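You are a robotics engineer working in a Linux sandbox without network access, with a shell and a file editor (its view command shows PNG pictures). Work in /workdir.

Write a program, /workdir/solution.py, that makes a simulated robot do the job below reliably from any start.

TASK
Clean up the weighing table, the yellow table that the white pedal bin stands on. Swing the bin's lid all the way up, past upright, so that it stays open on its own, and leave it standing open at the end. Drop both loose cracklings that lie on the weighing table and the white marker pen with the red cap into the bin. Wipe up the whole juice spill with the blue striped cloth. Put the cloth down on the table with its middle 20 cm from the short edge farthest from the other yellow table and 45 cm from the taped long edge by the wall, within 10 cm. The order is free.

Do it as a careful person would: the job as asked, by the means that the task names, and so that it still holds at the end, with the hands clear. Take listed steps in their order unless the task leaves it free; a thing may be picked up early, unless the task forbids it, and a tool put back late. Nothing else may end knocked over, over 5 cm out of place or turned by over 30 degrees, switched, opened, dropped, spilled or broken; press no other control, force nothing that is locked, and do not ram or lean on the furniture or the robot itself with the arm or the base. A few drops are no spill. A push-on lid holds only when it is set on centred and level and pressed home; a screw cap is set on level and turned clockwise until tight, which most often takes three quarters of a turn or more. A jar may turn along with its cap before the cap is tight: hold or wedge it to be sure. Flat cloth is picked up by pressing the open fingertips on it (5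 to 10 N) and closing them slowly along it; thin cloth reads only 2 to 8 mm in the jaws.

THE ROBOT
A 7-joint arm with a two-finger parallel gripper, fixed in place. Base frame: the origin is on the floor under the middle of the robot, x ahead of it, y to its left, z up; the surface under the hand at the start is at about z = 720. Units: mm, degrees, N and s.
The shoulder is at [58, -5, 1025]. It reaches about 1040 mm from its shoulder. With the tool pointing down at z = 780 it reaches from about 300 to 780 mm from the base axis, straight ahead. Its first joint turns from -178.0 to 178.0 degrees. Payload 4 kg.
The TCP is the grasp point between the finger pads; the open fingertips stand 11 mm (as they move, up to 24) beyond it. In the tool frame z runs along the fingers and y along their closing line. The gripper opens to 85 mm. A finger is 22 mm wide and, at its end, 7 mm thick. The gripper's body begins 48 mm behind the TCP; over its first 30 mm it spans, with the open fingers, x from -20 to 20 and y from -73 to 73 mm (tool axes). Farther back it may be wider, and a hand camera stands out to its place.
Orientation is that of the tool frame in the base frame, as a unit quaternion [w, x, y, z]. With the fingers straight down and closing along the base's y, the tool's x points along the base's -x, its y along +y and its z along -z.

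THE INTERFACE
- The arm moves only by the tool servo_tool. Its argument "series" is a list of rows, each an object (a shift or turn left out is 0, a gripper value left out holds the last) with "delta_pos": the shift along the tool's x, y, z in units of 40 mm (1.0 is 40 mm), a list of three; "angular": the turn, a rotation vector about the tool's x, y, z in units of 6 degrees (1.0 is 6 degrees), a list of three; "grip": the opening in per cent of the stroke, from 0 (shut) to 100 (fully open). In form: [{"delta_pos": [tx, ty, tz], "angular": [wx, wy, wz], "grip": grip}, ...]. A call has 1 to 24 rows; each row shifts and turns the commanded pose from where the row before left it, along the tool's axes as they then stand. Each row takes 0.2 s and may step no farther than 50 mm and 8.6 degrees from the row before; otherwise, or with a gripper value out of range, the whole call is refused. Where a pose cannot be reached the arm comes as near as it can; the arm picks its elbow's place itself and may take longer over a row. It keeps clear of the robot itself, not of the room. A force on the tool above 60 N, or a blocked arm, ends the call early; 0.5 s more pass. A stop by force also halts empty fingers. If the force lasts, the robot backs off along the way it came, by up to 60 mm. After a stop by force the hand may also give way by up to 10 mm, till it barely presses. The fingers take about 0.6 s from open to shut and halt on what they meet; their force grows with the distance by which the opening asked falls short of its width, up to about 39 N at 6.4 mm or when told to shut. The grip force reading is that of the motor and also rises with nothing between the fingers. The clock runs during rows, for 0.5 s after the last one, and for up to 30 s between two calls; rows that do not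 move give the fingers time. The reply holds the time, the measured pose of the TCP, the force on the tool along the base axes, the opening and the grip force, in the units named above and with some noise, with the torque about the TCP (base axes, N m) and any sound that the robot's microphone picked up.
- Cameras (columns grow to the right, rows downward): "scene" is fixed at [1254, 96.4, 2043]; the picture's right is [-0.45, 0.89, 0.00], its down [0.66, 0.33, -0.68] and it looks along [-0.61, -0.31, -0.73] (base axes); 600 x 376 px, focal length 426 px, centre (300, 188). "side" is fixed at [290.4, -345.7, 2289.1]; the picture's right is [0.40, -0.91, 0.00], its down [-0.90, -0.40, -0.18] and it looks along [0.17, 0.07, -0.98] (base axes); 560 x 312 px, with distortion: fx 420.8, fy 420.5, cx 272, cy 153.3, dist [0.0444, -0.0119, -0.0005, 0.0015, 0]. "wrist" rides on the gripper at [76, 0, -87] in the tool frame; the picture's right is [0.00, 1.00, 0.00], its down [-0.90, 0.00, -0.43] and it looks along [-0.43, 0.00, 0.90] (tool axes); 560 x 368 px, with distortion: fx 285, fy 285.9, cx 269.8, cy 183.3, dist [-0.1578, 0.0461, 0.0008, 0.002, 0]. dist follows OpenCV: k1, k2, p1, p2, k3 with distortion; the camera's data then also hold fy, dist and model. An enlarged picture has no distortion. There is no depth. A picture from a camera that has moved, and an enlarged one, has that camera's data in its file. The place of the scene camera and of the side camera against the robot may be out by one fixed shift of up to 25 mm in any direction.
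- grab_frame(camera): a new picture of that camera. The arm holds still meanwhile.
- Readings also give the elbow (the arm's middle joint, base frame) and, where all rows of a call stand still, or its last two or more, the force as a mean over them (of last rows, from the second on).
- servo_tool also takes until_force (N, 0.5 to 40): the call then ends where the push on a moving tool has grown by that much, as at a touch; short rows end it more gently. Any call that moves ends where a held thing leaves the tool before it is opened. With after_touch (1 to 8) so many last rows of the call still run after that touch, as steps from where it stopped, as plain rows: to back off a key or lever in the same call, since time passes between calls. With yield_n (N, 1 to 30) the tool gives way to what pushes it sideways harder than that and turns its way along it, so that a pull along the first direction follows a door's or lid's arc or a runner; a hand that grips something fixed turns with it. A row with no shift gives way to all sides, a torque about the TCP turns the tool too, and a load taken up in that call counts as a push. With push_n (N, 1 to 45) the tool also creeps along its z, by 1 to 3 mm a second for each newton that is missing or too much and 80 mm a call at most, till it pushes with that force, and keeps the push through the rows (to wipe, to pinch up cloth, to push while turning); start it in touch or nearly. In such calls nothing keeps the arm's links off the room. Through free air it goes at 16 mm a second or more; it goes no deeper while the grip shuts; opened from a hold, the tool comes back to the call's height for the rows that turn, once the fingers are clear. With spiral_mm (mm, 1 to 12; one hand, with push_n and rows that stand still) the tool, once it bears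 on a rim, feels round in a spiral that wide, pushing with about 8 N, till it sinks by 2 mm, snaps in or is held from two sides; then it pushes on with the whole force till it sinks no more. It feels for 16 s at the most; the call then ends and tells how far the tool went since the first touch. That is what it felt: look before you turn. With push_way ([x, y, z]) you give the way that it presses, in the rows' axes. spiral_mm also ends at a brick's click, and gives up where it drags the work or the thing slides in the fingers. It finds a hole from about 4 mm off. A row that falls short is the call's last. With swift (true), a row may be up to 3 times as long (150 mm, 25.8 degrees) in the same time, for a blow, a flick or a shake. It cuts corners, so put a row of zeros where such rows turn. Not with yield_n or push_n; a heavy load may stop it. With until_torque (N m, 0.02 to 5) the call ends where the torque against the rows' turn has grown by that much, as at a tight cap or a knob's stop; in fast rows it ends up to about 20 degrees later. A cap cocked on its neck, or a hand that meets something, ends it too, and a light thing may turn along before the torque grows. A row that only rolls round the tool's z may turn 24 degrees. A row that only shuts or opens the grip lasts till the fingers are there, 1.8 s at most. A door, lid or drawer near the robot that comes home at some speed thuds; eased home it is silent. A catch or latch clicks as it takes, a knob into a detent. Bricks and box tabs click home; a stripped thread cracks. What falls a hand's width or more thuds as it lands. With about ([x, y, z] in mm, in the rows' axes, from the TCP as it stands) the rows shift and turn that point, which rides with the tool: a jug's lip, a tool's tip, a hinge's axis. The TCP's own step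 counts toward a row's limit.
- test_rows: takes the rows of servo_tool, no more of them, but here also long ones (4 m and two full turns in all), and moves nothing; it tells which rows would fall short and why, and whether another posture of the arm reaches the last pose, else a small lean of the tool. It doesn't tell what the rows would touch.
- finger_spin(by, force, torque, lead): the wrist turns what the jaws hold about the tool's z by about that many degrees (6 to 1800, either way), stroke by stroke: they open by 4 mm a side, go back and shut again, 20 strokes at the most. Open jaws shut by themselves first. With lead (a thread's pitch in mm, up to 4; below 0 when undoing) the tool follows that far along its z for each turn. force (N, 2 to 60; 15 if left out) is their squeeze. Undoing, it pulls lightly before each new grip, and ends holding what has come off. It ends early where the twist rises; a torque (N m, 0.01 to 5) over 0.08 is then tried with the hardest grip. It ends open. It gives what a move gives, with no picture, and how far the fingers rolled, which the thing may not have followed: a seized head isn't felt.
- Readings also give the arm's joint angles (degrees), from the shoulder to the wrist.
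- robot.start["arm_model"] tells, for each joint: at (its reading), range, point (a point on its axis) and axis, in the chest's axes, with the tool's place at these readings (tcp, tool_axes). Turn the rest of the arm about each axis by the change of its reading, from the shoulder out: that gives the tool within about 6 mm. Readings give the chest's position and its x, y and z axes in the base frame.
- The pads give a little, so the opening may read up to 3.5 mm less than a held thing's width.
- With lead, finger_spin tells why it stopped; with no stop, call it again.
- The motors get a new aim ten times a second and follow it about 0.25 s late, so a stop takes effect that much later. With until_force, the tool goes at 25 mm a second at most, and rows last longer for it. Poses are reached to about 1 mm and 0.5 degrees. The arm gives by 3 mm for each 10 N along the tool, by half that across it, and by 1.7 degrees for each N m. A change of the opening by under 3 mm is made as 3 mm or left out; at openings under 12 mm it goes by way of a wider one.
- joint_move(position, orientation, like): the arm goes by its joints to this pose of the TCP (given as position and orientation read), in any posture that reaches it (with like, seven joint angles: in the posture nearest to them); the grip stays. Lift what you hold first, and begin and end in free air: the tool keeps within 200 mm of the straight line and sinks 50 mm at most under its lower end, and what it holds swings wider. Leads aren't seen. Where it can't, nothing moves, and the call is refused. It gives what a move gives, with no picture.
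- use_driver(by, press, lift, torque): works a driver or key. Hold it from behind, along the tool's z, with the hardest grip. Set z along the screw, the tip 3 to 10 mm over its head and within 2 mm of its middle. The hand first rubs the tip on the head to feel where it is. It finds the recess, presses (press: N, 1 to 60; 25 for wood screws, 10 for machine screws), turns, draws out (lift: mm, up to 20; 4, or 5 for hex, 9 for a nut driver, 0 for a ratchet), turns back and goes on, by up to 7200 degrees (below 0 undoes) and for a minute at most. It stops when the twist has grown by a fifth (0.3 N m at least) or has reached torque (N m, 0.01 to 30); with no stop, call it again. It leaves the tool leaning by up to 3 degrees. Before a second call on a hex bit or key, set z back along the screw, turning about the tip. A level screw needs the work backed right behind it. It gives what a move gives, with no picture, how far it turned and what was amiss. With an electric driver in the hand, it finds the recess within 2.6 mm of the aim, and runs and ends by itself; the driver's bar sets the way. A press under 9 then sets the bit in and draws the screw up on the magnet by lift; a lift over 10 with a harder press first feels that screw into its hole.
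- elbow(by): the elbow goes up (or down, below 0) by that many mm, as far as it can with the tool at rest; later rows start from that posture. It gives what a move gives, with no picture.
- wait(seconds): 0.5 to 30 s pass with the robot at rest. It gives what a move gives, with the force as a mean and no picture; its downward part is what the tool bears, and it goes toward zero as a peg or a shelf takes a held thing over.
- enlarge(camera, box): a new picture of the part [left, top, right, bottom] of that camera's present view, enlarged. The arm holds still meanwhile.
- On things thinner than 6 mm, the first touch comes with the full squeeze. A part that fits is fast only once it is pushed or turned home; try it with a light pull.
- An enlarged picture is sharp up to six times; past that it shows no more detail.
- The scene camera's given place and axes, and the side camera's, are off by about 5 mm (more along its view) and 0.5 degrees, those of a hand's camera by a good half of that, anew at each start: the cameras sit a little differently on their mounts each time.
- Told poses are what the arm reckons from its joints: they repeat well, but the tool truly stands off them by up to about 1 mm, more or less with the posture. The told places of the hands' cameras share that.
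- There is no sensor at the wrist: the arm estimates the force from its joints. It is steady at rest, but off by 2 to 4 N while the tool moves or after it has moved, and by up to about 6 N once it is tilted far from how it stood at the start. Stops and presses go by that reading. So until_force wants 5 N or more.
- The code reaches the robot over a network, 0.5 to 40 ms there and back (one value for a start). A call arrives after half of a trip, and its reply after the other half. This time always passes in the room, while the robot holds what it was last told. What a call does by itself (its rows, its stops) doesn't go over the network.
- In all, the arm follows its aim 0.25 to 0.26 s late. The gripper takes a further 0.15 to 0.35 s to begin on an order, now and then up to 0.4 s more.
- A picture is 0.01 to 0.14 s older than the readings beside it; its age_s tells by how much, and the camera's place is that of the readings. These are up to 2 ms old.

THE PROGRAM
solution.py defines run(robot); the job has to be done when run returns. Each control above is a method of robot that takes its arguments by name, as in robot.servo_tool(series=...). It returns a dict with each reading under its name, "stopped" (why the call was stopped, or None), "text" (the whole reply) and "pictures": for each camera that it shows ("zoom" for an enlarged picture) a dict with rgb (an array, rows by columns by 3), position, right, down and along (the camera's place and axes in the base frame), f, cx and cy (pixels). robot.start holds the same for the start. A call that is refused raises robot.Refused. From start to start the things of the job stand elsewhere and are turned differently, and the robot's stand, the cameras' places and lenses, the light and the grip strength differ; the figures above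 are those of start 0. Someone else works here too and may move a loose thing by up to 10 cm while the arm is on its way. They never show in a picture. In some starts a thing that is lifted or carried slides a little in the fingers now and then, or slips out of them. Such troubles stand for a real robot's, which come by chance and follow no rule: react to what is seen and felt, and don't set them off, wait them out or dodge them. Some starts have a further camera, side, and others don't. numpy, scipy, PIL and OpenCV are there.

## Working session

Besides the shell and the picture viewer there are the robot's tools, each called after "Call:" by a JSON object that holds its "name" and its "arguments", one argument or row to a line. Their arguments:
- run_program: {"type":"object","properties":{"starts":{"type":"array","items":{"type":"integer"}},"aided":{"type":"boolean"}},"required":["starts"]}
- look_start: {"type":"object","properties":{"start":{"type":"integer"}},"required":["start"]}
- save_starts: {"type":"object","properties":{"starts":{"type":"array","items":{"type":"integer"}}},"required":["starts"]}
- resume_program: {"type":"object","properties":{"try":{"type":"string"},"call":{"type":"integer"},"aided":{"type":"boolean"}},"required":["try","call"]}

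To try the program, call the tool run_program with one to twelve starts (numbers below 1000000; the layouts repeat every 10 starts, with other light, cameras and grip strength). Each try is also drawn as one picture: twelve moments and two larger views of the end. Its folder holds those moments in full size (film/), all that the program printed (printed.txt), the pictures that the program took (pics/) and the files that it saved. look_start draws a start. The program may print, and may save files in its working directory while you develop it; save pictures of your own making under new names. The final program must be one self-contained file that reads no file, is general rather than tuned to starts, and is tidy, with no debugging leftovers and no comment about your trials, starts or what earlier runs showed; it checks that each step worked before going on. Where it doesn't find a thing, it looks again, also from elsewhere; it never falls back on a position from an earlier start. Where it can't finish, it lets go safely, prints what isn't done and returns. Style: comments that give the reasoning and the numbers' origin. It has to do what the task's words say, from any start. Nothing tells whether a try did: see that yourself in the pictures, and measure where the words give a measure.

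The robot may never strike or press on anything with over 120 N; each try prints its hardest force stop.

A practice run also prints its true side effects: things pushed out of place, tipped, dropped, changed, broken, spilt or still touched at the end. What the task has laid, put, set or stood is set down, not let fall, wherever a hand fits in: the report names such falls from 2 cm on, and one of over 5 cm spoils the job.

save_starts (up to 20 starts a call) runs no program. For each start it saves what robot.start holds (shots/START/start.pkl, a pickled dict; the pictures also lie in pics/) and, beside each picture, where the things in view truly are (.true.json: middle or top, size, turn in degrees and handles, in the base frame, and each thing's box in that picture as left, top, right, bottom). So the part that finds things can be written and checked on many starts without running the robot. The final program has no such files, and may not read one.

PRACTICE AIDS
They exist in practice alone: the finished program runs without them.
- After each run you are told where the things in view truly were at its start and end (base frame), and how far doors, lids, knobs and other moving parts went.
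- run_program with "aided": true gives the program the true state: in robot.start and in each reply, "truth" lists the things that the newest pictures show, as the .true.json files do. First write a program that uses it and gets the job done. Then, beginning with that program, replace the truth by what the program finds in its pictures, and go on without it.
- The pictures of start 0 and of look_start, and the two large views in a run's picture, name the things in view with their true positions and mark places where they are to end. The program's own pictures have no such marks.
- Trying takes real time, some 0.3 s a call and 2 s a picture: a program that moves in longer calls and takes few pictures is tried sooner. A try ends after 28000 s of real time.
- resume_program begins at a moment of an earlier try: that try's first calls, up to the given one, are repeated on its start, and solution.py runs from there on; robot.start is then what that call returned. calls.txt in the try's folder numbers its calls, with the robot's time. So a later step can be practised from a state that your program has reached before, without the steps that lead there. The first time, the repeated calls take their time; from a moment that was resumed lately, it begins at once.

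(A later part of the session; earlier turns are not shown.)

View /workdir/pics/m_scene.png

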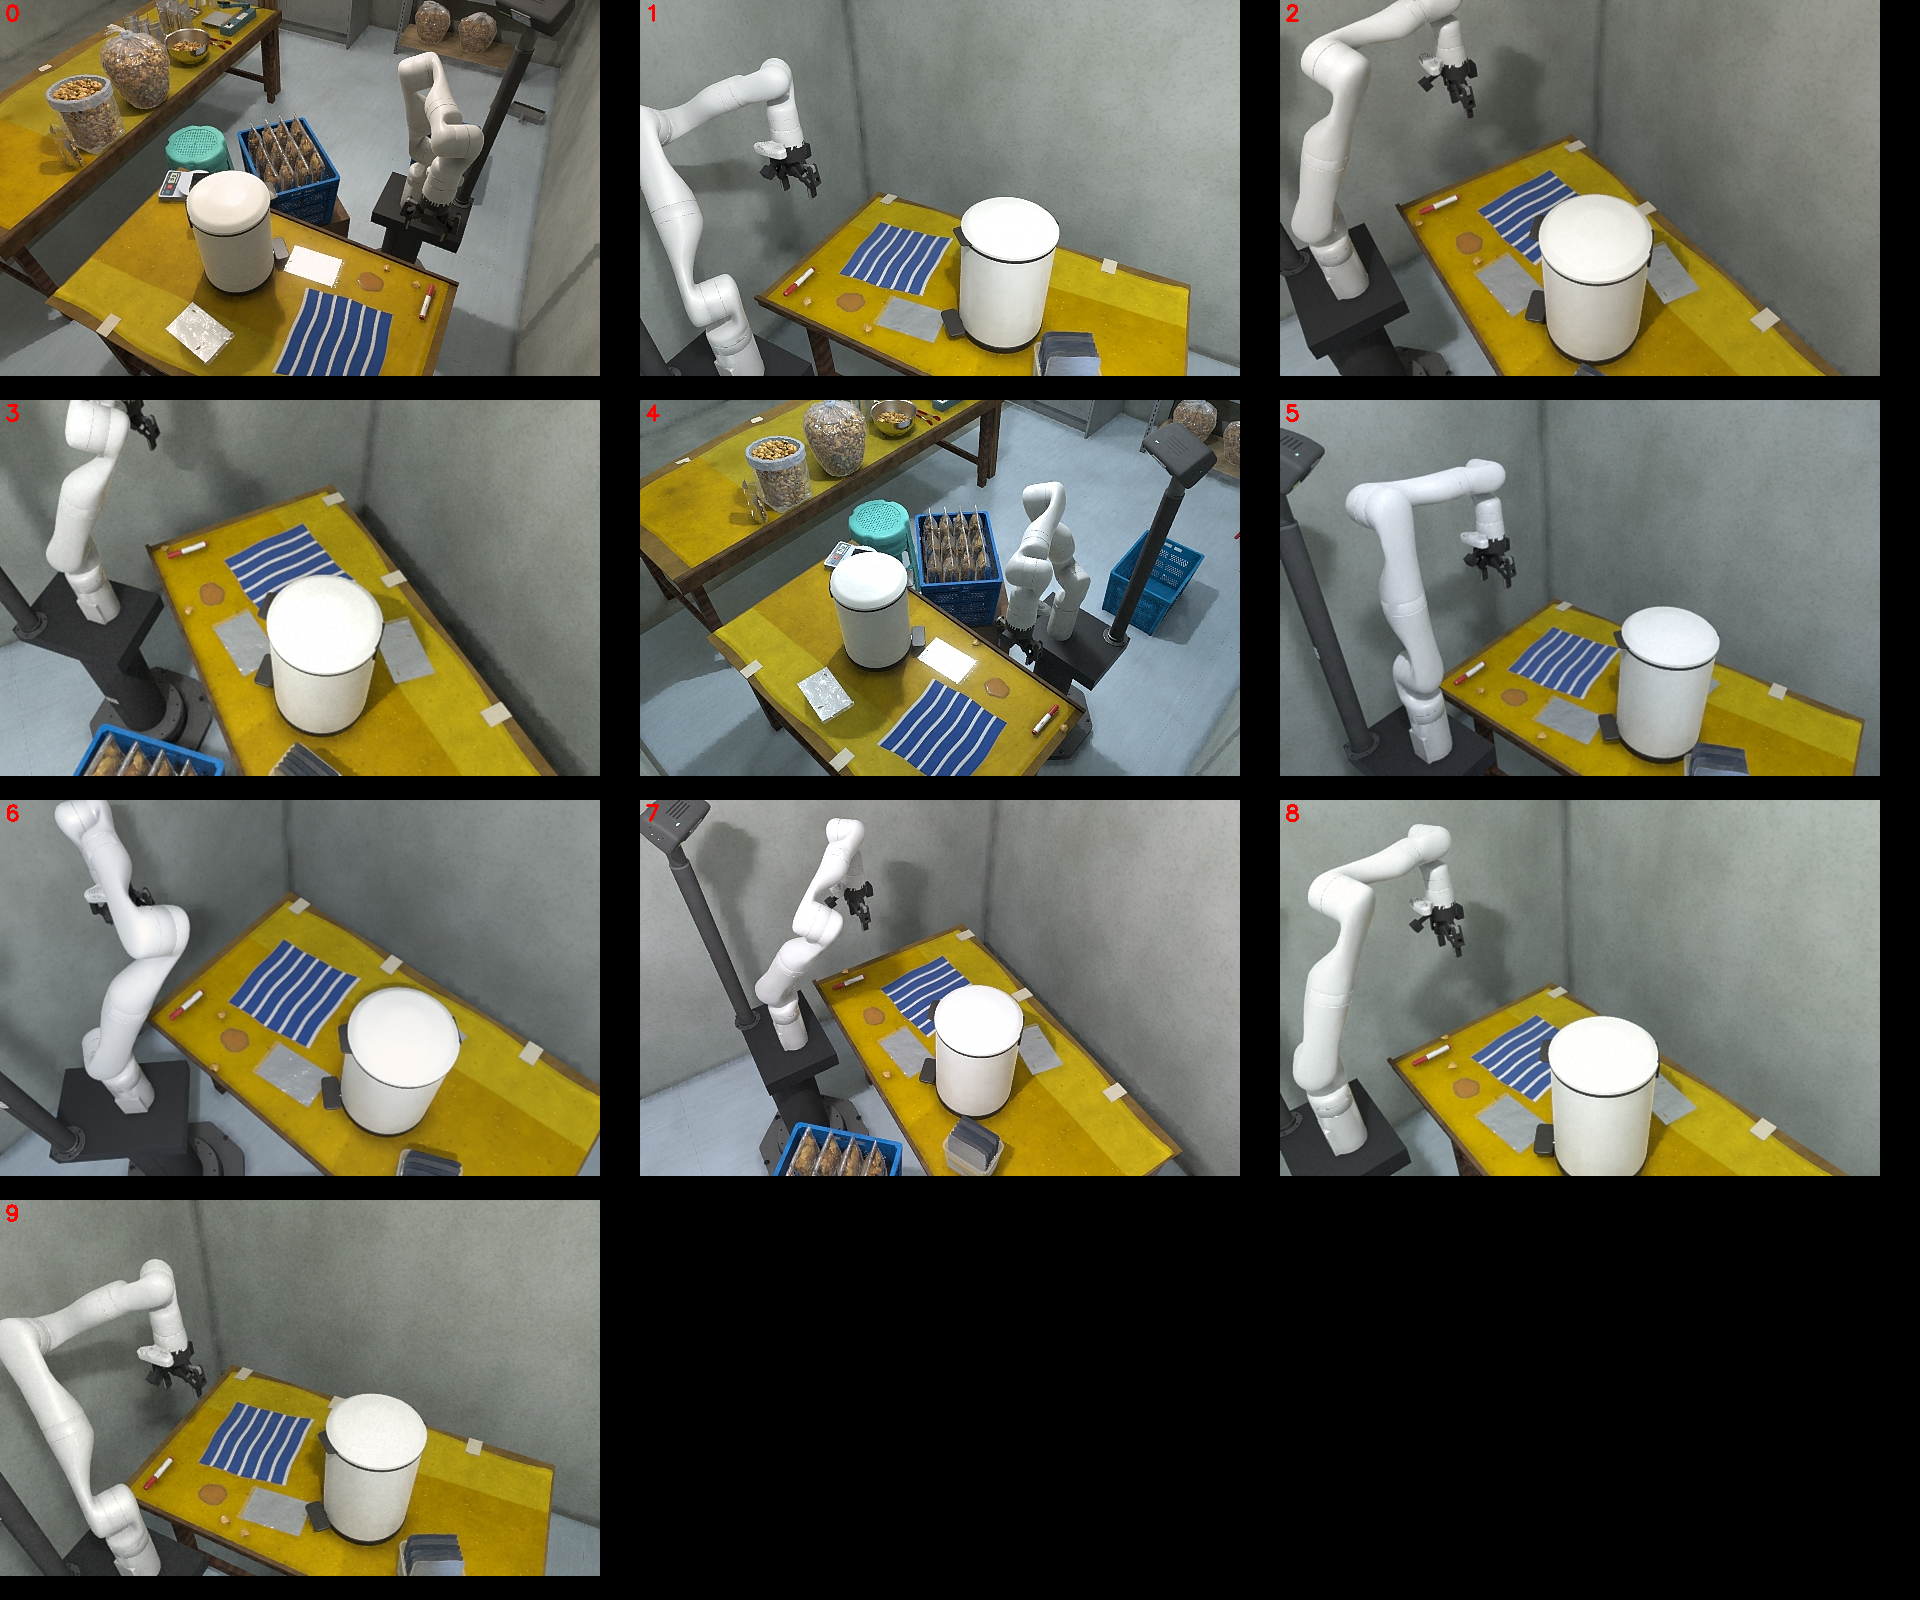

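View /workdir/pics/m_side.png

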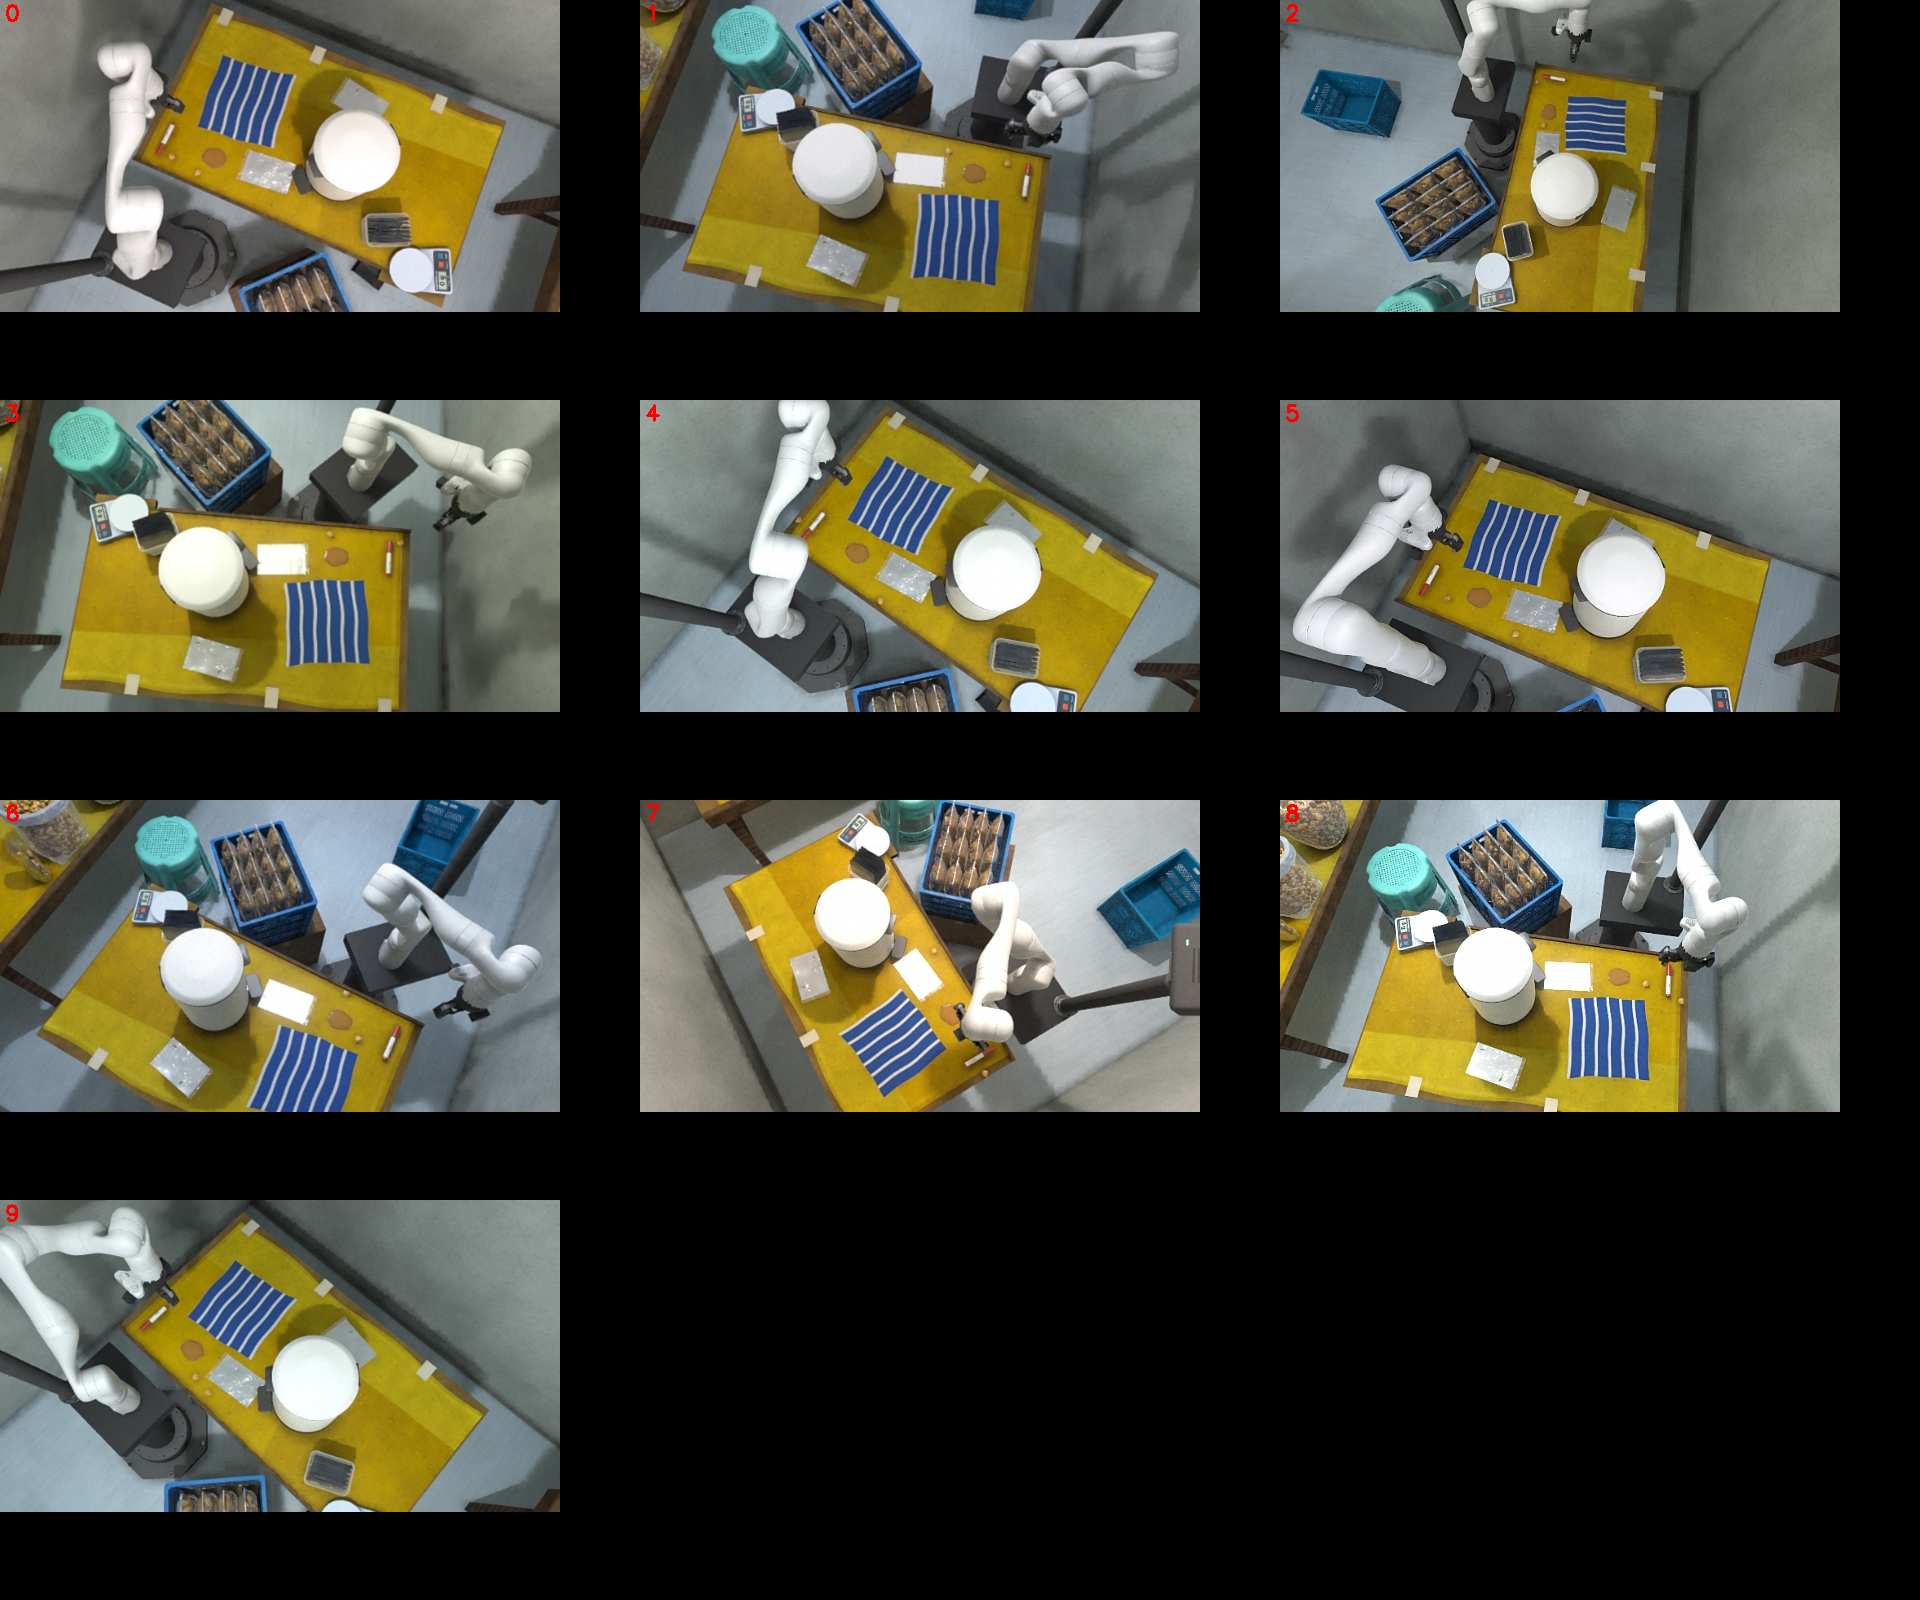

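View /workdir/pics/m_wrist.png

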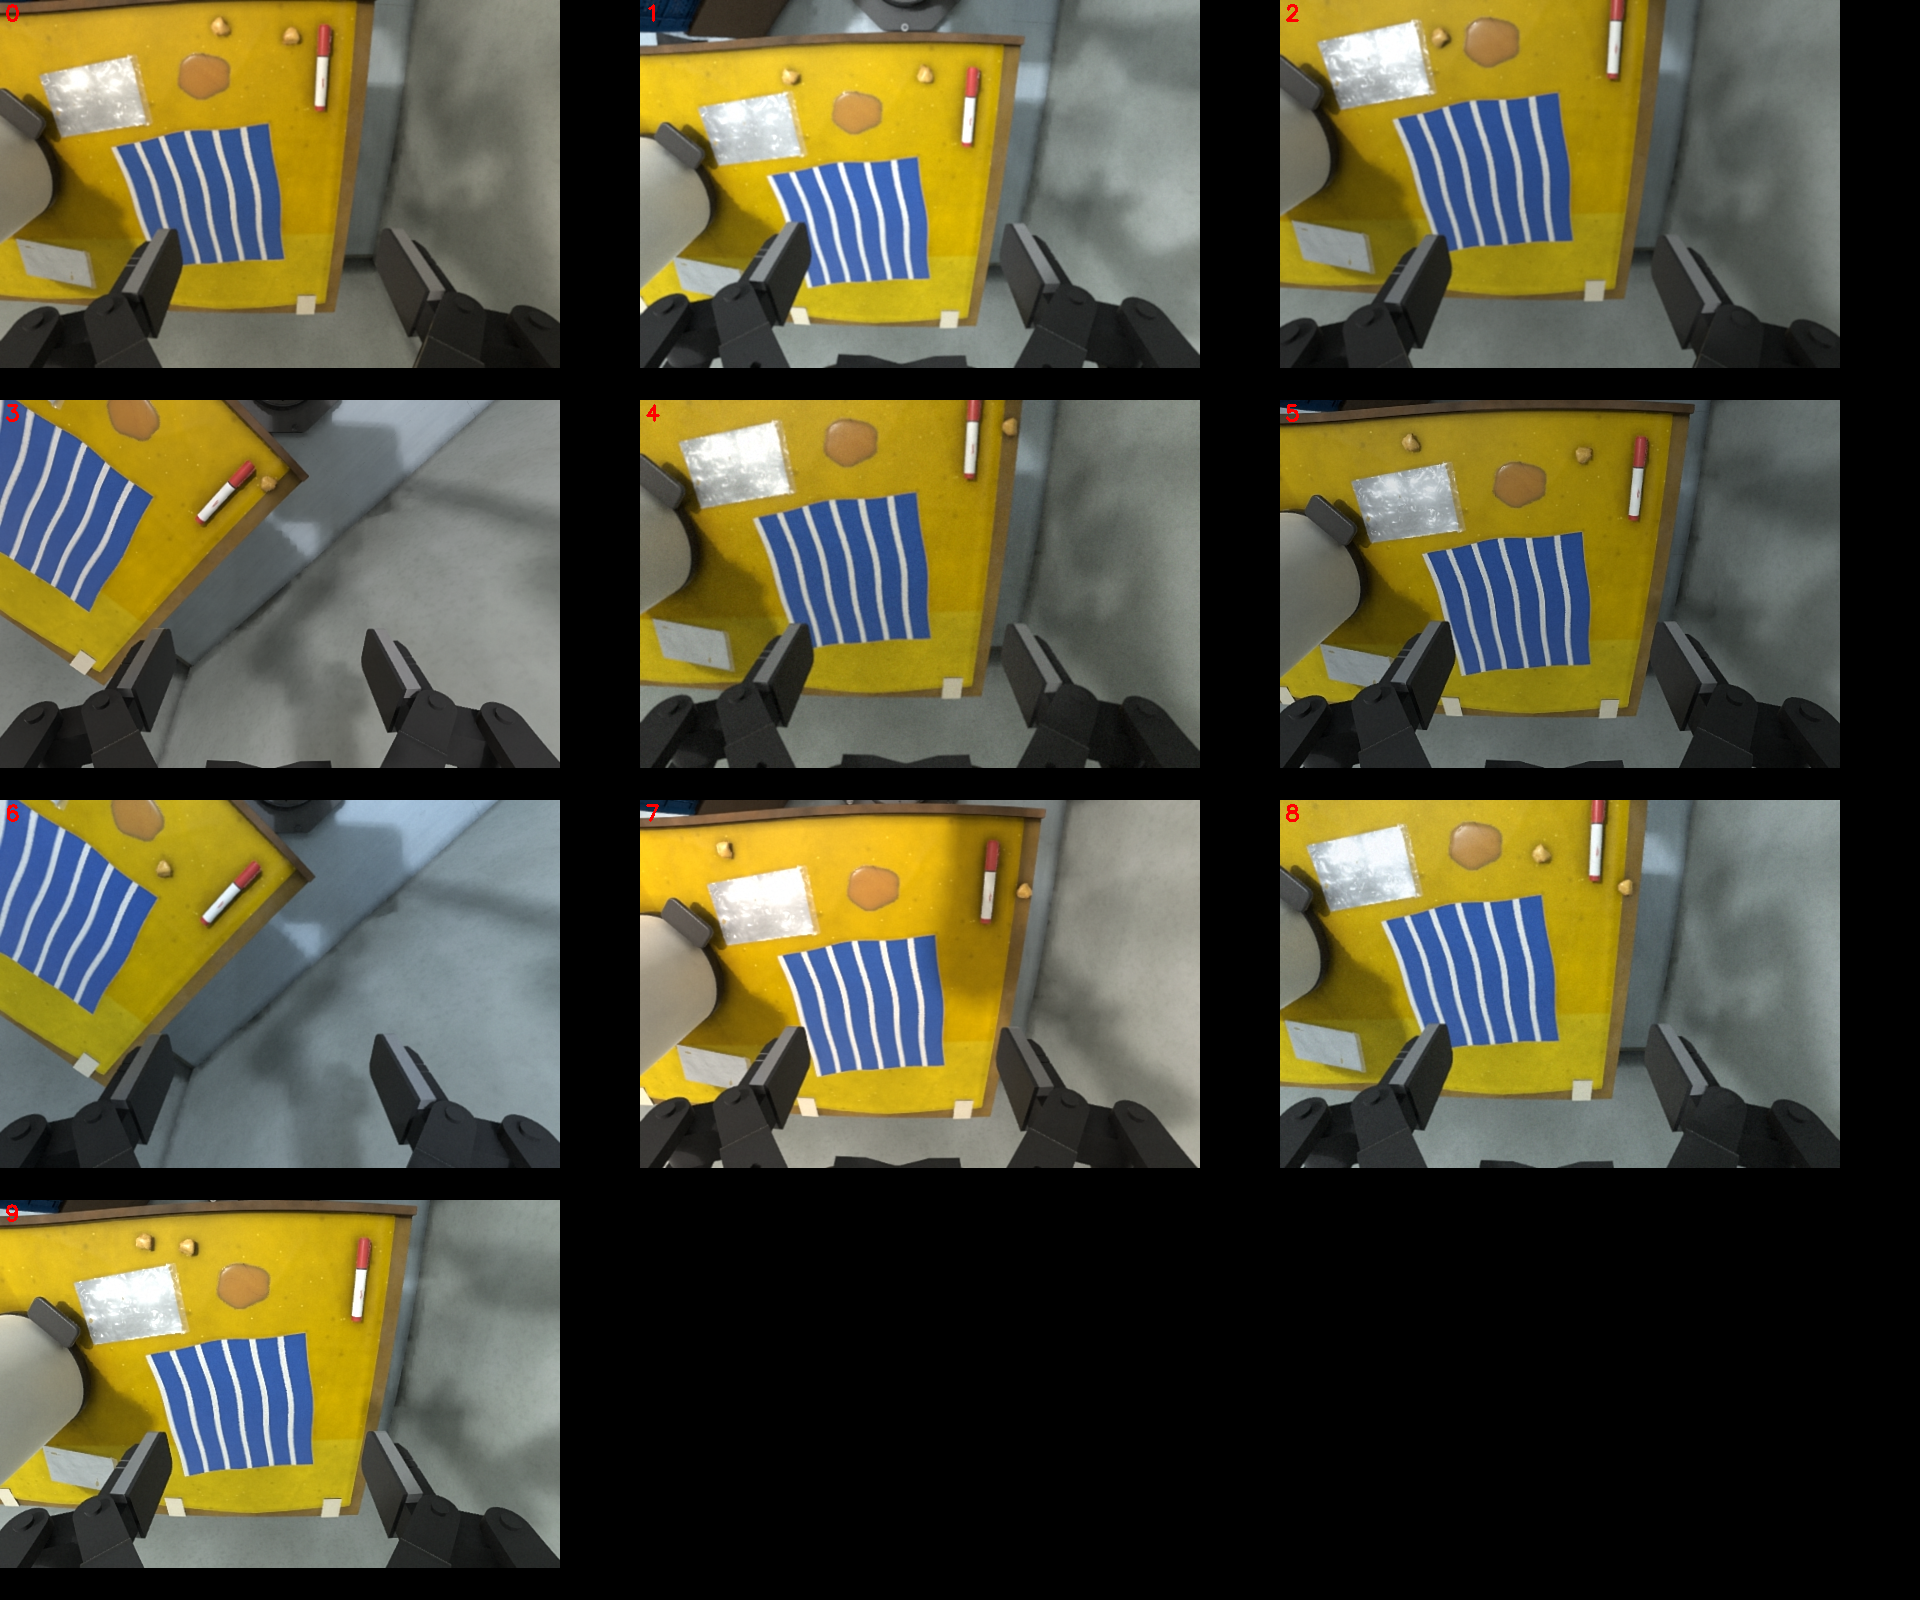

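```bash
mkdir -p /workdir/dev; cd /workdir; cat > dev/lib0.py <<'E'
import numpy as np, cv2, pickle, time
from scipy.spatial.transform import Rotation as Rot
np.set_printoptions(precision=1, suppress=True, linewidth=160)
def unit(v):
    v=np.asarray(v,float); return v/np.linalg.norm(v)
def q2R(q): return Rot.from_quat([q[1],q[2],q[3],q[0]]).as_matrix()
def R2q(R):
    q=Rot.from_matrix(R).as_quat(); return [float(q[3]),float(q[0]),float(q[1]),float(q[2])]
def tool(heading, lean=0.0, roll=0.0):
    R0=np.array([[-1,0,0],[0,1,0],[0,0,-1.]])
    return Rot.from_euler('z',heading,degrees=True).as_matrix()@Rot.from_euler('y',-lean,degrees=True).as_matrix()@R0@Rot.from_euler('z',roll,degrees=True).as_matrix()
class Arm:
    def __init__(s,robot):
        s.r=robot; s.take(robot.start)
    def take(s,o):
        s.o=o; s.p=np.array(o['position'],float); s.R=q2R(o['orientation']); return o
    def show(s,tag=''):
        o=s.o; print(tag,'t',o['time'],'p',o['position'],'F',o['force'],'T',o['wrist_torque'],'w',o['gripper_width'],o['grasp_force'],'q',o['joint angles'],'el',o['elbow'],'stop',o['stopped'],list(o.get('pictures',{})))
    def rows(s,poses,grip=None,step=45,turn=8):
        p,R=s.p,s.R; rows=[]
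        for p1,R1 in poses:
            p1=np.asarray(p1,float)
            w=Rot.from_matrix(R.T@R1).as_rotvec(degrees=True)
            n=max(1,int(np.ceil(max(np.linalg.norm(p1-p)/step,np.linalg.norm(w)/turn))))
            d=(p1-p)/n; dR=Rot.from_rotvec(w/n,degrees=True).as_matrix()
            for i in range(n):
                row={'delta_pos':(R.T@d/40).tolist(),'angular':(w/n/6).tolist()}
                if grip is not None: row['grip']=grip
                rows.append(row); R=R@dR
            p=p1
        return rows
    def path(s,poses,grip=None,step=45,turn=8,**kw):
        rows=s.rows(poses,grip,step,turn)
        for i in range(0,len(rows),24):
            o=s.take(s.r.servo_tool(series=rows[i:i+24],**kw))
            if o['stopped']: break
        return o
    def go(s,p,R=None,**kw): return s.path([(p,s.R if R is None else R)],**kw)
    def grip(s,g,**kw): return s.take(s.r.servo_tool(series=[{'grip':g}],**kw))
def truth(o,name): return [t for t in o.get('truth',[]) if t['name']==name]
E
cat > dev/e1.py <<'E'
def run(robot):
    a=Arm(robot); a.show()
    print([k for k in robot.start]); print(robot.start.get('truth'))
    print([k for k in dir(robot) if not k.startswith('_')])
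    lid=truth(robot.start,'pedal bin lid')[0]
    h=np.array(lid['handles'][0]); pv=np.array(lid['pivot'])
    f=unit((pv-h)*[1,1,0]); hd=np.degrees(np.arctan2(f[1],f[0]))
    o=a.go([420,0,1200],tool(0,-10)); a.show(); print(o['text'])
    o=robot.grab_frame(camera='wrist'); print(o['text'], list(o))
    o=a.go([400,-200,1230],tool(hd,0)); a.show()
    o=robot.enlarge(camera='wrist',box=[140,60,420,244]); print(o['text'],{k:(v if k!='rgb' else v.shape) for k,v in o['pictures']['zoom'].items()})
    o=a.go(h+[0,0,110]-f*20,tool(hd,0)); a.show()
    o=a.go(h+[0,0,60]-f*150,tool(hd,40)); a.show()
    print(robot.test_rows(series=a.rows([(h+[0,0,-20]-f*100,tool(hd,80))],step=400,turn=90))['text'])
    o=a.go(h+[0,0,0]-f*110,tool(hd,60)); a.show()
    o=robot.enlarge(camera='wrist',box=[0,0,560,368]); print(o['text'],{k:(v if k!='rgb' else v.shape) for k,v in o['pictures']['zoom'].items()})
    o=robot.enlarge(camera='scene',box=[170,150,300,310]); print(o['text'],{k:(v if k!='rgb' else v.shape) for k,v in o['pictures']['zoom'].items()})
E
cat dev/lib0.py dev/e1.py > solution.py
```

```text
(no output)
```

Call:
{"name": "run_program", "arguments": {
  "starts": [0],
  "aided": true
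}}

```text
start 0: the program ran to its end; ended at 13 s after 10 calls; force stops 0; side effects: bin lid was not taken as far as it goes; picture: runs/002_start0/film.png
truly, at the start (base frame, mm): pedal bin lid middle [599.0, -469.0, 1083.0], turned to -0.0 degrees (shut 0.0, open 94.0); pork crackling middle [391.0, 116.0, 727.0], turned -168.0 degrees; pedal bin middle [600.0, -470.0, 892.0], turned -135.0 degrees; pork crackling middle [374.0, 5.0, 726.0], turned -81.0 degrees; marker pen middle [440.0, 170.0, 729.0], turned -180.0 degrees; dish cloth middle [699.0, -49.0, 721.0], its own corners [[875.0, -185.0, 721.0], [835.0, 116.0, 721.0], [533.0, 81.0, 721.0], [573.0, -219.0, 721.0]], 100% lying open; weighing table top [730.0, -300.0, 720.0], turned 90.0 degrees
truly, at the end (base frame, mm): pedal bin lid middle [599.0, -469.0, 1083.0], turned to -0.0 degrees (shut 0.0, open 94.0); pork crackling middle [391.0, 116.0, 727.0], turned -168.0 degrees; pedal bin middle [600.0, -470.0, 892.0], turned -135.0 degrees; pork crackling middle [374.0, 5.0, 726.0], turned -81.0 degrees; marker pen middle [440.0, 170.0, 729.0], turned -180.0 degrees; dish cloth middle [699.0, -49.0, 721.0], its own corners [[875.0, -185.0, 721.0], [835.0, 116.0, 721.0], [533.0, 81.0, 721.0], [573.0, -219.0, 721.0]], 100% lying open; weighing table top [730.0, -300.0, 720.0], turned 90.0 degrees; pedal middle [494.0, -364.0, 759.0], turned to -0.0 degrees (shut 0.0, open 6.0); flat pouch middle [481.0, -235.0, 722.0]
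truly, parts that move: pedal bin lid turns from 0 (shut) to 94 (open) degrees: -0 at the start, -0 to -0 on the way, -0 at the end; pedal turns from 0 (shut) to 6 (open) degrees: -0 at the start, -0 to -0 on the way, -0 at the end
le', 'top': [730.0, -300.0, 720.0], 'size': [900.0, 440.0], 'yaw': 90.0}]
['Refused', 'start']
 t 1.1 p [419.5, -0.3, 1201.0] F [0.3, -0.6, -1.3] T [0.3, 0.13, 0.11] w 85.1 0.0 q [-31.4, 21.0, -52.4, 60.5, 14.3, 114.9, 164.8] el [180.9, -83.1, 1419.1] stop None []
time: 1.1
position: [419.5, -0.3, 1201.0]
orientation: [-0.085, -0.002, 0.996, 0.002]
force: [0.3, -0.6, -1.3]
wrist_torque: [0.3, 0.13, 0.11]
gripper_width: 85.1
grasp_force: 0.0
joint angles: [-31.4, 21.0, -52.4, 60.5, 14.3, 114.9, 164.8]
elbow: [180.9, -83.1, 1419.1]
joints allow a turn about the tool's z of: [360.0, -20.0]
chest position: [-0.1, -0.1, 1024.8]
chest axes: [[1.0, 0.0, 0.0], [0.0, 1.0, 0.0], [0.0, 0.0, 1.0]]
taken ['stopped', 'text', 'taken', 'truth', 'pictures']
 t 2.9 p [399.1, -200.0, 1229.8] F [0.0, 0.3, -0.7] T [0.07, 0.13, 0.13] w 85.1 0.1 q [-54.6, 17.0, -38.8, 55.8, 11.3, 110.7, 155.7] el [123.0, -100.8, 1428.1] stop None []
1.87 times; it has an f, cx and cy of its own {'position': array([ 345.4, -145.2, 1316.8]), 'right': array([ 0.7,  0.7, -0. ]), 'down': array([ 0.6, -0.6,  0.4]), 'along': array([ 0.3, -0.3, -0.9]), 'f': 531.7, 'cx': 259.3, 'cy': 248.6, 'age_s': 0.038, 'rgb': (369, 560, 3)}
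 t 6.0 p [486.4, -352.8, 1182.0] F [-0.2, -0.6, -0.9] T [0.19, 0.09, 0.02] w 85.1 0.1 q [-39.7, 41.1, -0.4, 20.6, 0.6, 118.3, 174.9] el [269.0, -179.9, 1342.0] stop None []
 t 8.2 p [397.1, -266.1, 1130.7] F [1.5, -0.9, 1.2] T [0.23, 0.25, -0.07] w 85.1 0.1 q [-38.8, -10.2, -4.8, 113.5, 10.7, 37.1, 162.3] el [-2.1, 43.1, 1438.9] stop None []
would fall short: row 1 (row 1: joint 4 at its end (1 is at the shoulder); short by 22.0 mm and 10.0 degrees; no clear posture reaches the last pose from here; it does with the tool turned by [-2.0, 2.0, -15.0] degrees about the base axes)
 t 13.4 p [425.9, -295.2, 1071.4] F [0.6, 0.5, 1.4] T [0.1, 0.2, -0.12] w 85.1 0.0 q [73.7, -41.4, 66.8, 138.2, 106.4, 68.2, 75.5] el [-8.1, -264.9, 1344.0] stop None []
0.87 times; it has an f, cx and cy of its own {'position': array([ 345.7, -214.2, 1048.9]), 'right': array([0.7, 0.7, 0. ]), 'down': array([ 0.1, -0.1,  1. ]), 'along': array([ 0.7, -0.7, -0.1]), 'f': 246.6, 'cx': 272.4, 'cy': 184.4, 'age_s': 0.028, 'rgb': (369, 560, 3)}
2.35 times; it has an f, cx and cy of its own {'position': array([1254. ,   96.4, 2043. ]), 'right': array([-0.5,  0.9,  0. ]), 'down': array([ 0.7,  0.3, -0.7]), 'along': array([-0.6, -0.3, -0.7]), 'f': 1002.2, 'cx': 452.8, 'cy': 89.3, 'age_s': 0.022, 'rgb': (376, 600, 3)}
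```

```bash
cd /workdir; ls -R runs/002_start0; cat runs/002_start0/calls.txt | cut -c1-200; cat > dev/sheet.py <<'E'
import sys,cv2,numpy as np,os
def sheet(files,out,cols=3,w=560,h=376):
    ims=[]
    for f in files:
        im=cv2.imread(f); s=min(w/im.shape[1],h/im.shape[0]); im=cv2.resize(im,None,fx=s,fy=s,interpolation=cv2.INTER_AREA)
        c=np.zeros((h,w,3),np.uint8); c[:im.shape[0],:im.shape[1]]=im[:h,:w]
        cv2.putText(c,'/'.join(f.split('/')[-3:]).replace('pics/','').replace('.png',''),(3,14),0,0.45,(0,0,255),1); ims.append(c)
    while len(ims)%cols: ims.append(ims[0]*0)
    cv2.imwrite(out,np.vstack([np.hstack(ims[i:i+cols]) for i in range(0,len(ims),cols)]))
if __name__=='__main__':
    cols=int(sys.argv[1]); w=int(sys.argv[2]); sheet(sys.argv[3:],'/workdir/pics/s.png',cols,w,int(w*0.66))
E
python3 dev/sheet.py 2 560 runs/002_start0/pics/00[1-9]*.png
```

```text
runs/002_start0:
calls.txt
film
film.png
pics
printed.txt
solution.py

runs/002_start0/film:
00_0s.png
01_0s.png
02_6s.png
03_6s.png
04_6s.png
05_6s.png
06_13s.png
07_13s.png
08_13s.png
09_13s.png
10_13s.png
11_13s.png

runs/002_start0/pics:
000_scene.json
000_scene.png
000_side.json
000_side.png
000_wrist.json
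000_wrist.png
002_wrist.json
002_wrist.png
004_zoom.json
004_zoom.png
011_zoom.json
011_zoom.png
012_zoom.json
012_zoom.png
1 1.1 s servo_tool
2 1.1 s grab_frame
3 2.9 s servo_tool
4 2.9 s enlarge
5 6.0 s servo_tool
6 8.2 s servo_tool
7 8.2 s test_rows
8 13.4 s servo_tool
9 13.4 s enlarge
10 13.4 s enlarge
```

View /workdir/pics/s.png

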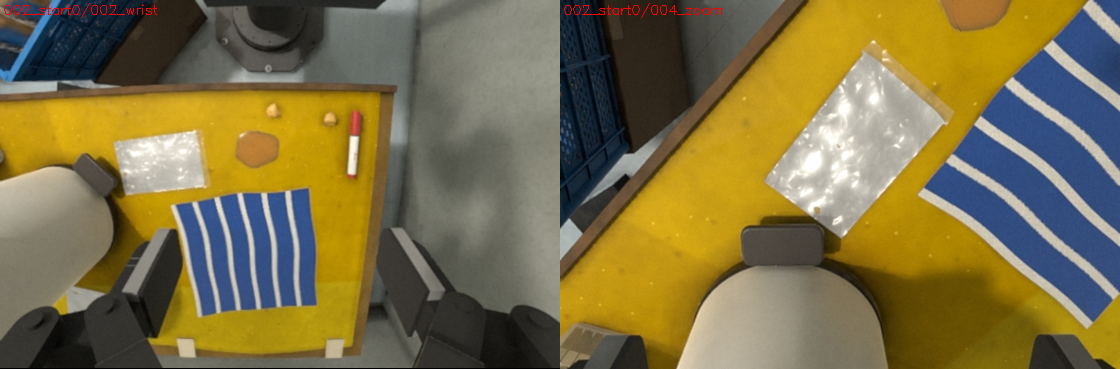

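```bash
cd /workdir; python3 dev/sheet.py 2 600 runs/002_start0/pics/01*.png
```

```text
(no output)
```

View /workdir/pics/s.png

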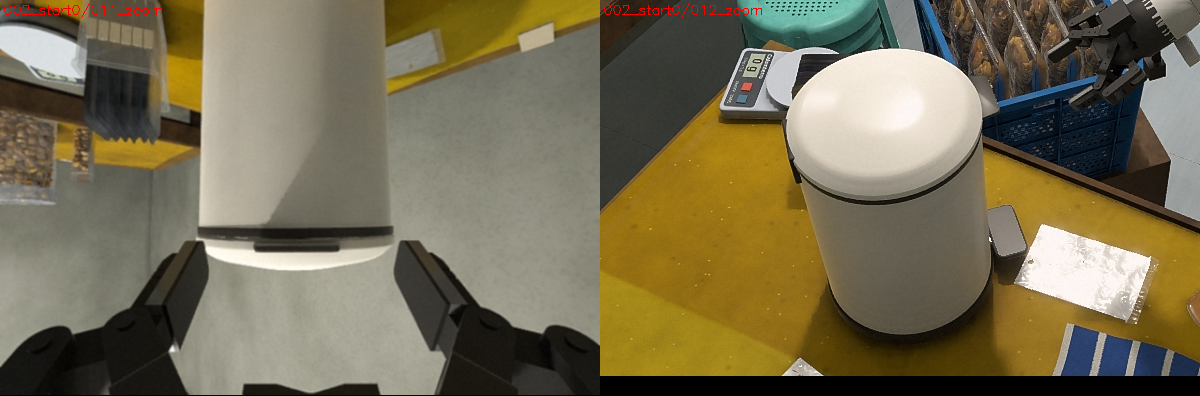

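View /workdir/runs/002_start0/film.png

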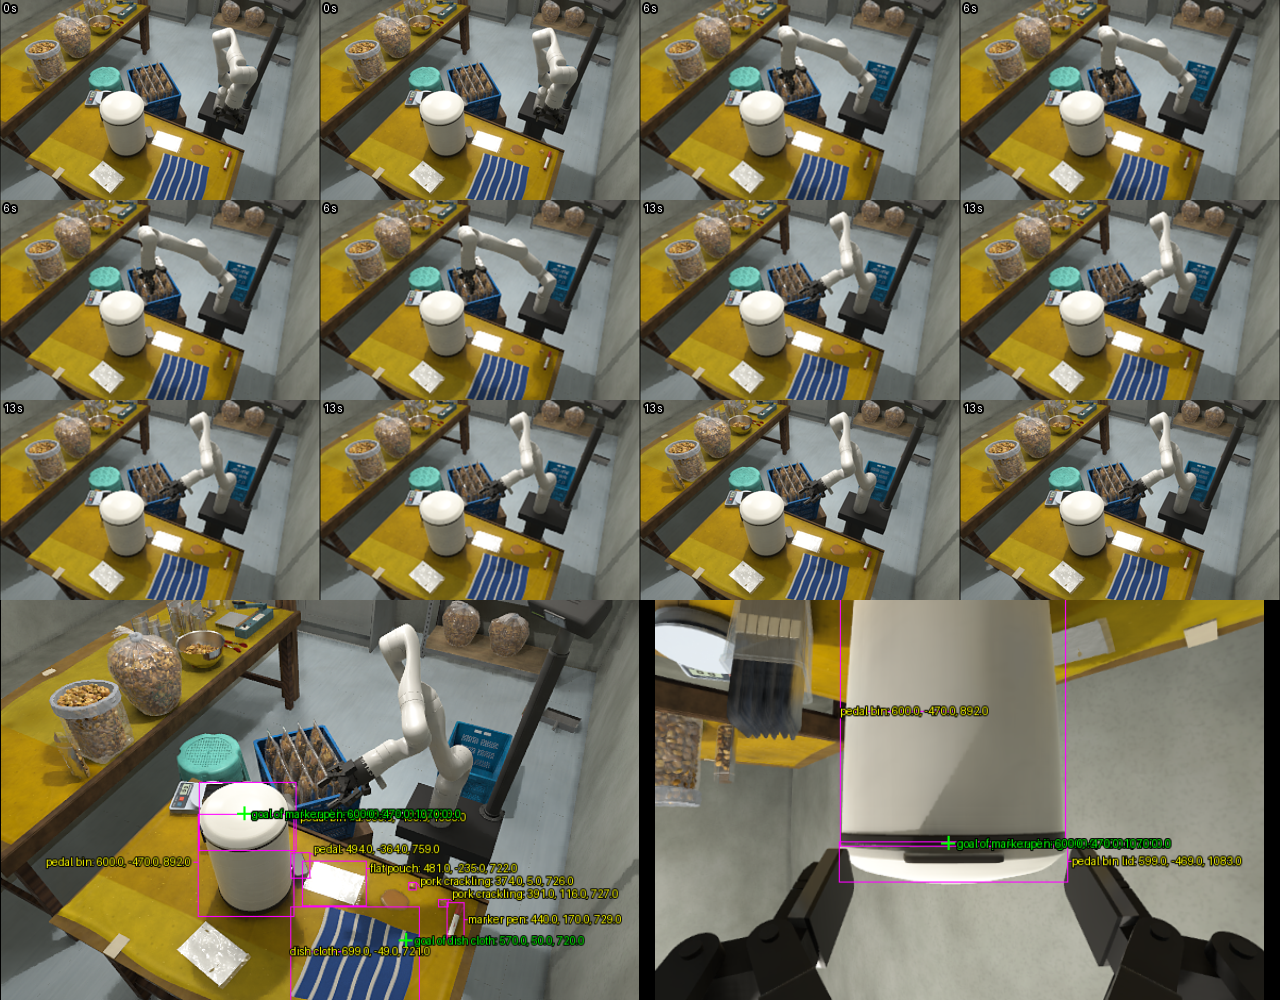

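```bash
cd /workdir; cat >> dev/lib0.py <<'E'
class Model:
    def __init__(s,start):
        m=start['arm_model']; s.at=np.array(m['at']); s.range=np.array(m['range'])
        C=np.array(start['chest axes'],float).T; c=np.array(start['chest position'],float)
        s.pt=np.array(m['point'])@C.T+c; s.ax=np.array([unit(C@a) for a in m['axis']])
        s.tcp=C@m['tcp']+c; s.R=C@np.array(m['tool_axes']).T
    def fk(s,q):
        R=np.eye(3); t=np.zeros(3); pts=[]; axs=[]
        for p,a,d in zip(s.pt,s.ax,np.asarray(q)-s.at):
            pts.append(R@p+t); axs.append(R@a)
            Ri=Rot.from_rotvec(a*d,degrees=True).as_matrix()
            t=R@(p-Ri@p)+t; R=R@Ri
        return R@s.tcp+t,R@s.R,np.array(pts),np.array(axs)
    def ik(s,p,R,q=None):
        if q is None: q=np.array([np.degrees(np.arctan2(p[1]-s.pt[0][1],p[0]-s.pt[0][0])),20,0,80,0,70,0.])
        q=np.array(q,float); free=[0,1,3,4,5,6]
        for i in range(100):
            t,Rt,pts,axs=s.fk(q)
            e=np.r_[p-t,300*Rot.from_matrix(R@Rt.T).as_rotvec()]
            if np.linalg.norm(e)<0.3: break
            J=np.c_[np.cross(axs,t-pts),300*axs].T[:,free]
            d=np.degrees(np.linalg.solve(J.T@J+100*np.eye(6),J.T@e))
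            q[free]+=d*min(1,15/np.abs(d).max()); q=np.clip(q,s.range[:,0],s.range[:,1])
        return q,np.linalg.norm(e)
class Cam:
    def __init__(s,d):
        s.rgb=d.get('rgb'); s.c=np.array(d['position'],float); s.A=np.array([d['right'],d['down'],d['along']],float)
        s.K=np.array([[d['f'],0,d['cx']],[0,d.get('fy',d['f']),d['cy']],[0,0,1.]]); s.dist=np.array(d.get('dist',np.zeros(5)),float)
    def rays(s,uv):
        n=cv2.undistortPoints(np.asarray(uv,float).reshape(-1,1,2),s.K,s.dist).reshape(-1,2)
        return np.c_[n,np.ones(len(n))]@s.A
    def hit(s,uv,z):
        r=s.rays(uv); return s.c+r*((z-s.c[2])/r[:,2])[:,None]
    def proj(s,P):
        X=(np.asarray(P,float)-s.c)@s.A.T; x=X[...,0]/X[...,2]; y=X[...,1]/X[...,2]; r2=x*x+y*y
        k1,k2,p1,p2,k3=s.dist; g=1+r2*(k1+r2*(k2+r2*k3))
        u=x*g+2*p1*x*y+p2*(r2+2*x*x); v=y*g+p1*(r2+2*y*y)+2*p2*x*y
        return np.stack([u*s.K[0,0]+s.K[0,2],v*s.K[1,1]+s.K[1,2]],-1)
def load(f):
    import json
    d=json.load(open(f.replace('.png','.json'))); d['rgb']=cv2.imread(f)[:,:,::-1].copy(); return d
E
cat > dev/t1.py <<'E'
from lib0 import *
c=Cam(load('runs/002_start0/pics/002_wrist.png'))
print('table corners',c.hit([[396,86],[358,355],[0,95],[0,101],[260,84],[260,91]],720))
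print('wall floor',c.hit([[400,20],[395,150],[385,330],[372,335]],0))
for s in [0,1,3,5,6,7,9]:
    d=pickle.load(open(f'shots/{s}/start.pkl','rb')); print(s,d['elbow'],d['joint angles'])
d=pickle.load(open('shots/0/start.pkl','rb')); m=Model(d)
print(m.fk(np.zeros(7))[2],m.fk(np.zeros(7))[0])
for p,R in [([500,-100,1200],tool(-10,25,180)),([450,-100,1300],tool(-10,30,180)),([500,-100,1400],tool(-10,45,180)),([275,-186,740],tool(-40,0,180)),([140,-211,740],tool(-70,0,180)),([140,-211,900],tool(-70,0,180)),([140,-211,1130],tool(-70,0,180)),([304,79,740],tool(0,0,180)),([699,-49,735],tool(0,0,180)),([699,-49,950],tool(0,0,180)),([800,-49,735],tool(0,0,180)),
  ([403,-373,1050],tool(-47,45,180)),([403,-373,1050],tool(-47,40,180)),([503,-373,1050],tool(-40,45,180)),([580,-450,1090],tool(-41,30,180)),([580,-450,1150],tool(-41,30,180)),([580,-450,1090],tool(-41,20,180)),([680,-550,1340],tool(-41,70,180))]:
    print(p,*m.ik(np.array(p,float),R))
E
PYTHONPATH=dev python3 dev/t1.py
```

```text
Traceback (most recent call last):
  File "/workdir/dev/t1.py", line 1, in <module>
    from lib0 import *
  File "/workdir/dev/lib0.py", line 1, in <module>
    import numpy as np, cv2, pickle, time
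ModuleNotFoundError: No module named 'cv2'
```

```bash
cd /workdir; python3 dev/t1.py
```

```text
table corners [[ 317.9  256.7  720. ]
 [1014.   247.6  720. ]
 [ 319.9 -593.9  720. ]
 [ 332.6 -597.1  720. ]
 [ 320.1  -16.9  720. ]
 [ 333.6  -16.9  720. ]]
wall floor [[ -19.3  574.9    0. ]
 [ 560.4  598.4    0. ]
 [1633.4  696.7    0. ]
 [1667.5  620.9    0. ]]
0 [215.0, -65.0, 1411.0] [-20.0, 24.2, -52.1, 69.5, 18.9, 94.7, 152.1]
1 [180.1, 244.9, 1345.9] [-118.0, -39.6, -61.0, 90.1, -35.9, 107.9, -128.9]
3 [96.9, -193.9, 1395.9] [-75.3, 28.8, -104.6, 89.8, 28.1, 97.2, 152.6]
5 [58.8, -6.0, 1446.0] [6.3, -0.2, 1.7, 91.5, 0.0, 88.8, 175.3]
6 [98.0, -202.9, 1392.1] [-75.7, 30.1, -105.7, 89.7, 29.2, 98.0, 152.3]
7 [180.1, -208.0, 1370.8] [-56.6, 35.6, -110.7, 90.0, 33.8, 101.9, 129.5]
9 [178.9, 245.0, 1345.1] [-117.8, -39.6, -61.0, 90.2, -36.0, 107.8, -128.9]
[[  59.9   -0.1  896.4]
 [  60.    -5.5 1024.8]
 [  59.9  -11.8 1235.1]
 [  59.8   -5.5 1445.5]
 [  59.8    0.9 1654. ]
 [  59.8    1.1 1759.9]
 [  59.7    1.2 1927.3]] [  59.7    1.2 2069.4]
[500, -100, 1200] [-14.2   1.1   0.   82.5  -1.9  71.5   4.4] 0.01574092429306138
[450, -100, 1300] [-17.4  -5.5   0.   72.1  -3.7  83.5   6.8] 0.005857956387132335
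[500, -100, 1400] [-15.7  -3.9   0.   60.2  -4.1  78.8   4.9] 0.02640589984272912
[275, -186, 740] [-41.1  36.7   0.  137.3  -0.    6.    1.2] 0.03863396958967786
[140, -211, 740] [-69.5  36.3   0.  145.    0.1  -4.3  -0.5] 35.937224750314634
[140, -211, 900] [-69.5   2.4   0.  136.2  -0.   41.5  -0.5] 0.02469158494579474
[140, -211, 1130] [-69.5 -12.2   0.  101.5  -0.   90.6  -0.5] 0.0025455669490052177
[304, 79, 740] [ 17.7  36.3   0.  142.3   0.4   1.3 -18.1] 0.07473729397655293
[699, -49, 735] [-4.5 63.3  0.  59.3 -0.  57.4  4.5] 0.2716700080176627
[699, -49, 950] [-4.5 51.2  0.  44.1 -0.  84.7  4.5] 0.03884149020629082
[800, -49, 735] [-3.9 91.   0.   2.  -0.  95.1  3.9] 77.65788380340479
[403, -373, 1050] [-47.9   3.7   0.  120.3  -3.1  11.    3.7] 0.21731201347000265
[403, -373, 1050] [-47.9   4.8   0.  115.1  -1.6  20.1   2.2] 0.014554965171044862
[503, -373, 1050] [-40.3  12.8   0.  109.1  -1.   13.1   1.2] 0.04289787885214522
[580, -450, 1090] [-41.   31.5   0.   63.2   0.   55.3  -0. ] 0.0025820837527996323
[580, -450, 1150] [-41.   31.6   0.   52.    0.   66.4  -0. ] 0.05550443803672977
[580, -450, 1090] [-41.   39.8   0.   44.3   0.   75.9  -0. ] 0.013965899087948637
[680, -550, 1340] [-42.   33.4   0.   43.8  -1.8  32.8   1.8] 0.005354031689915054
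```

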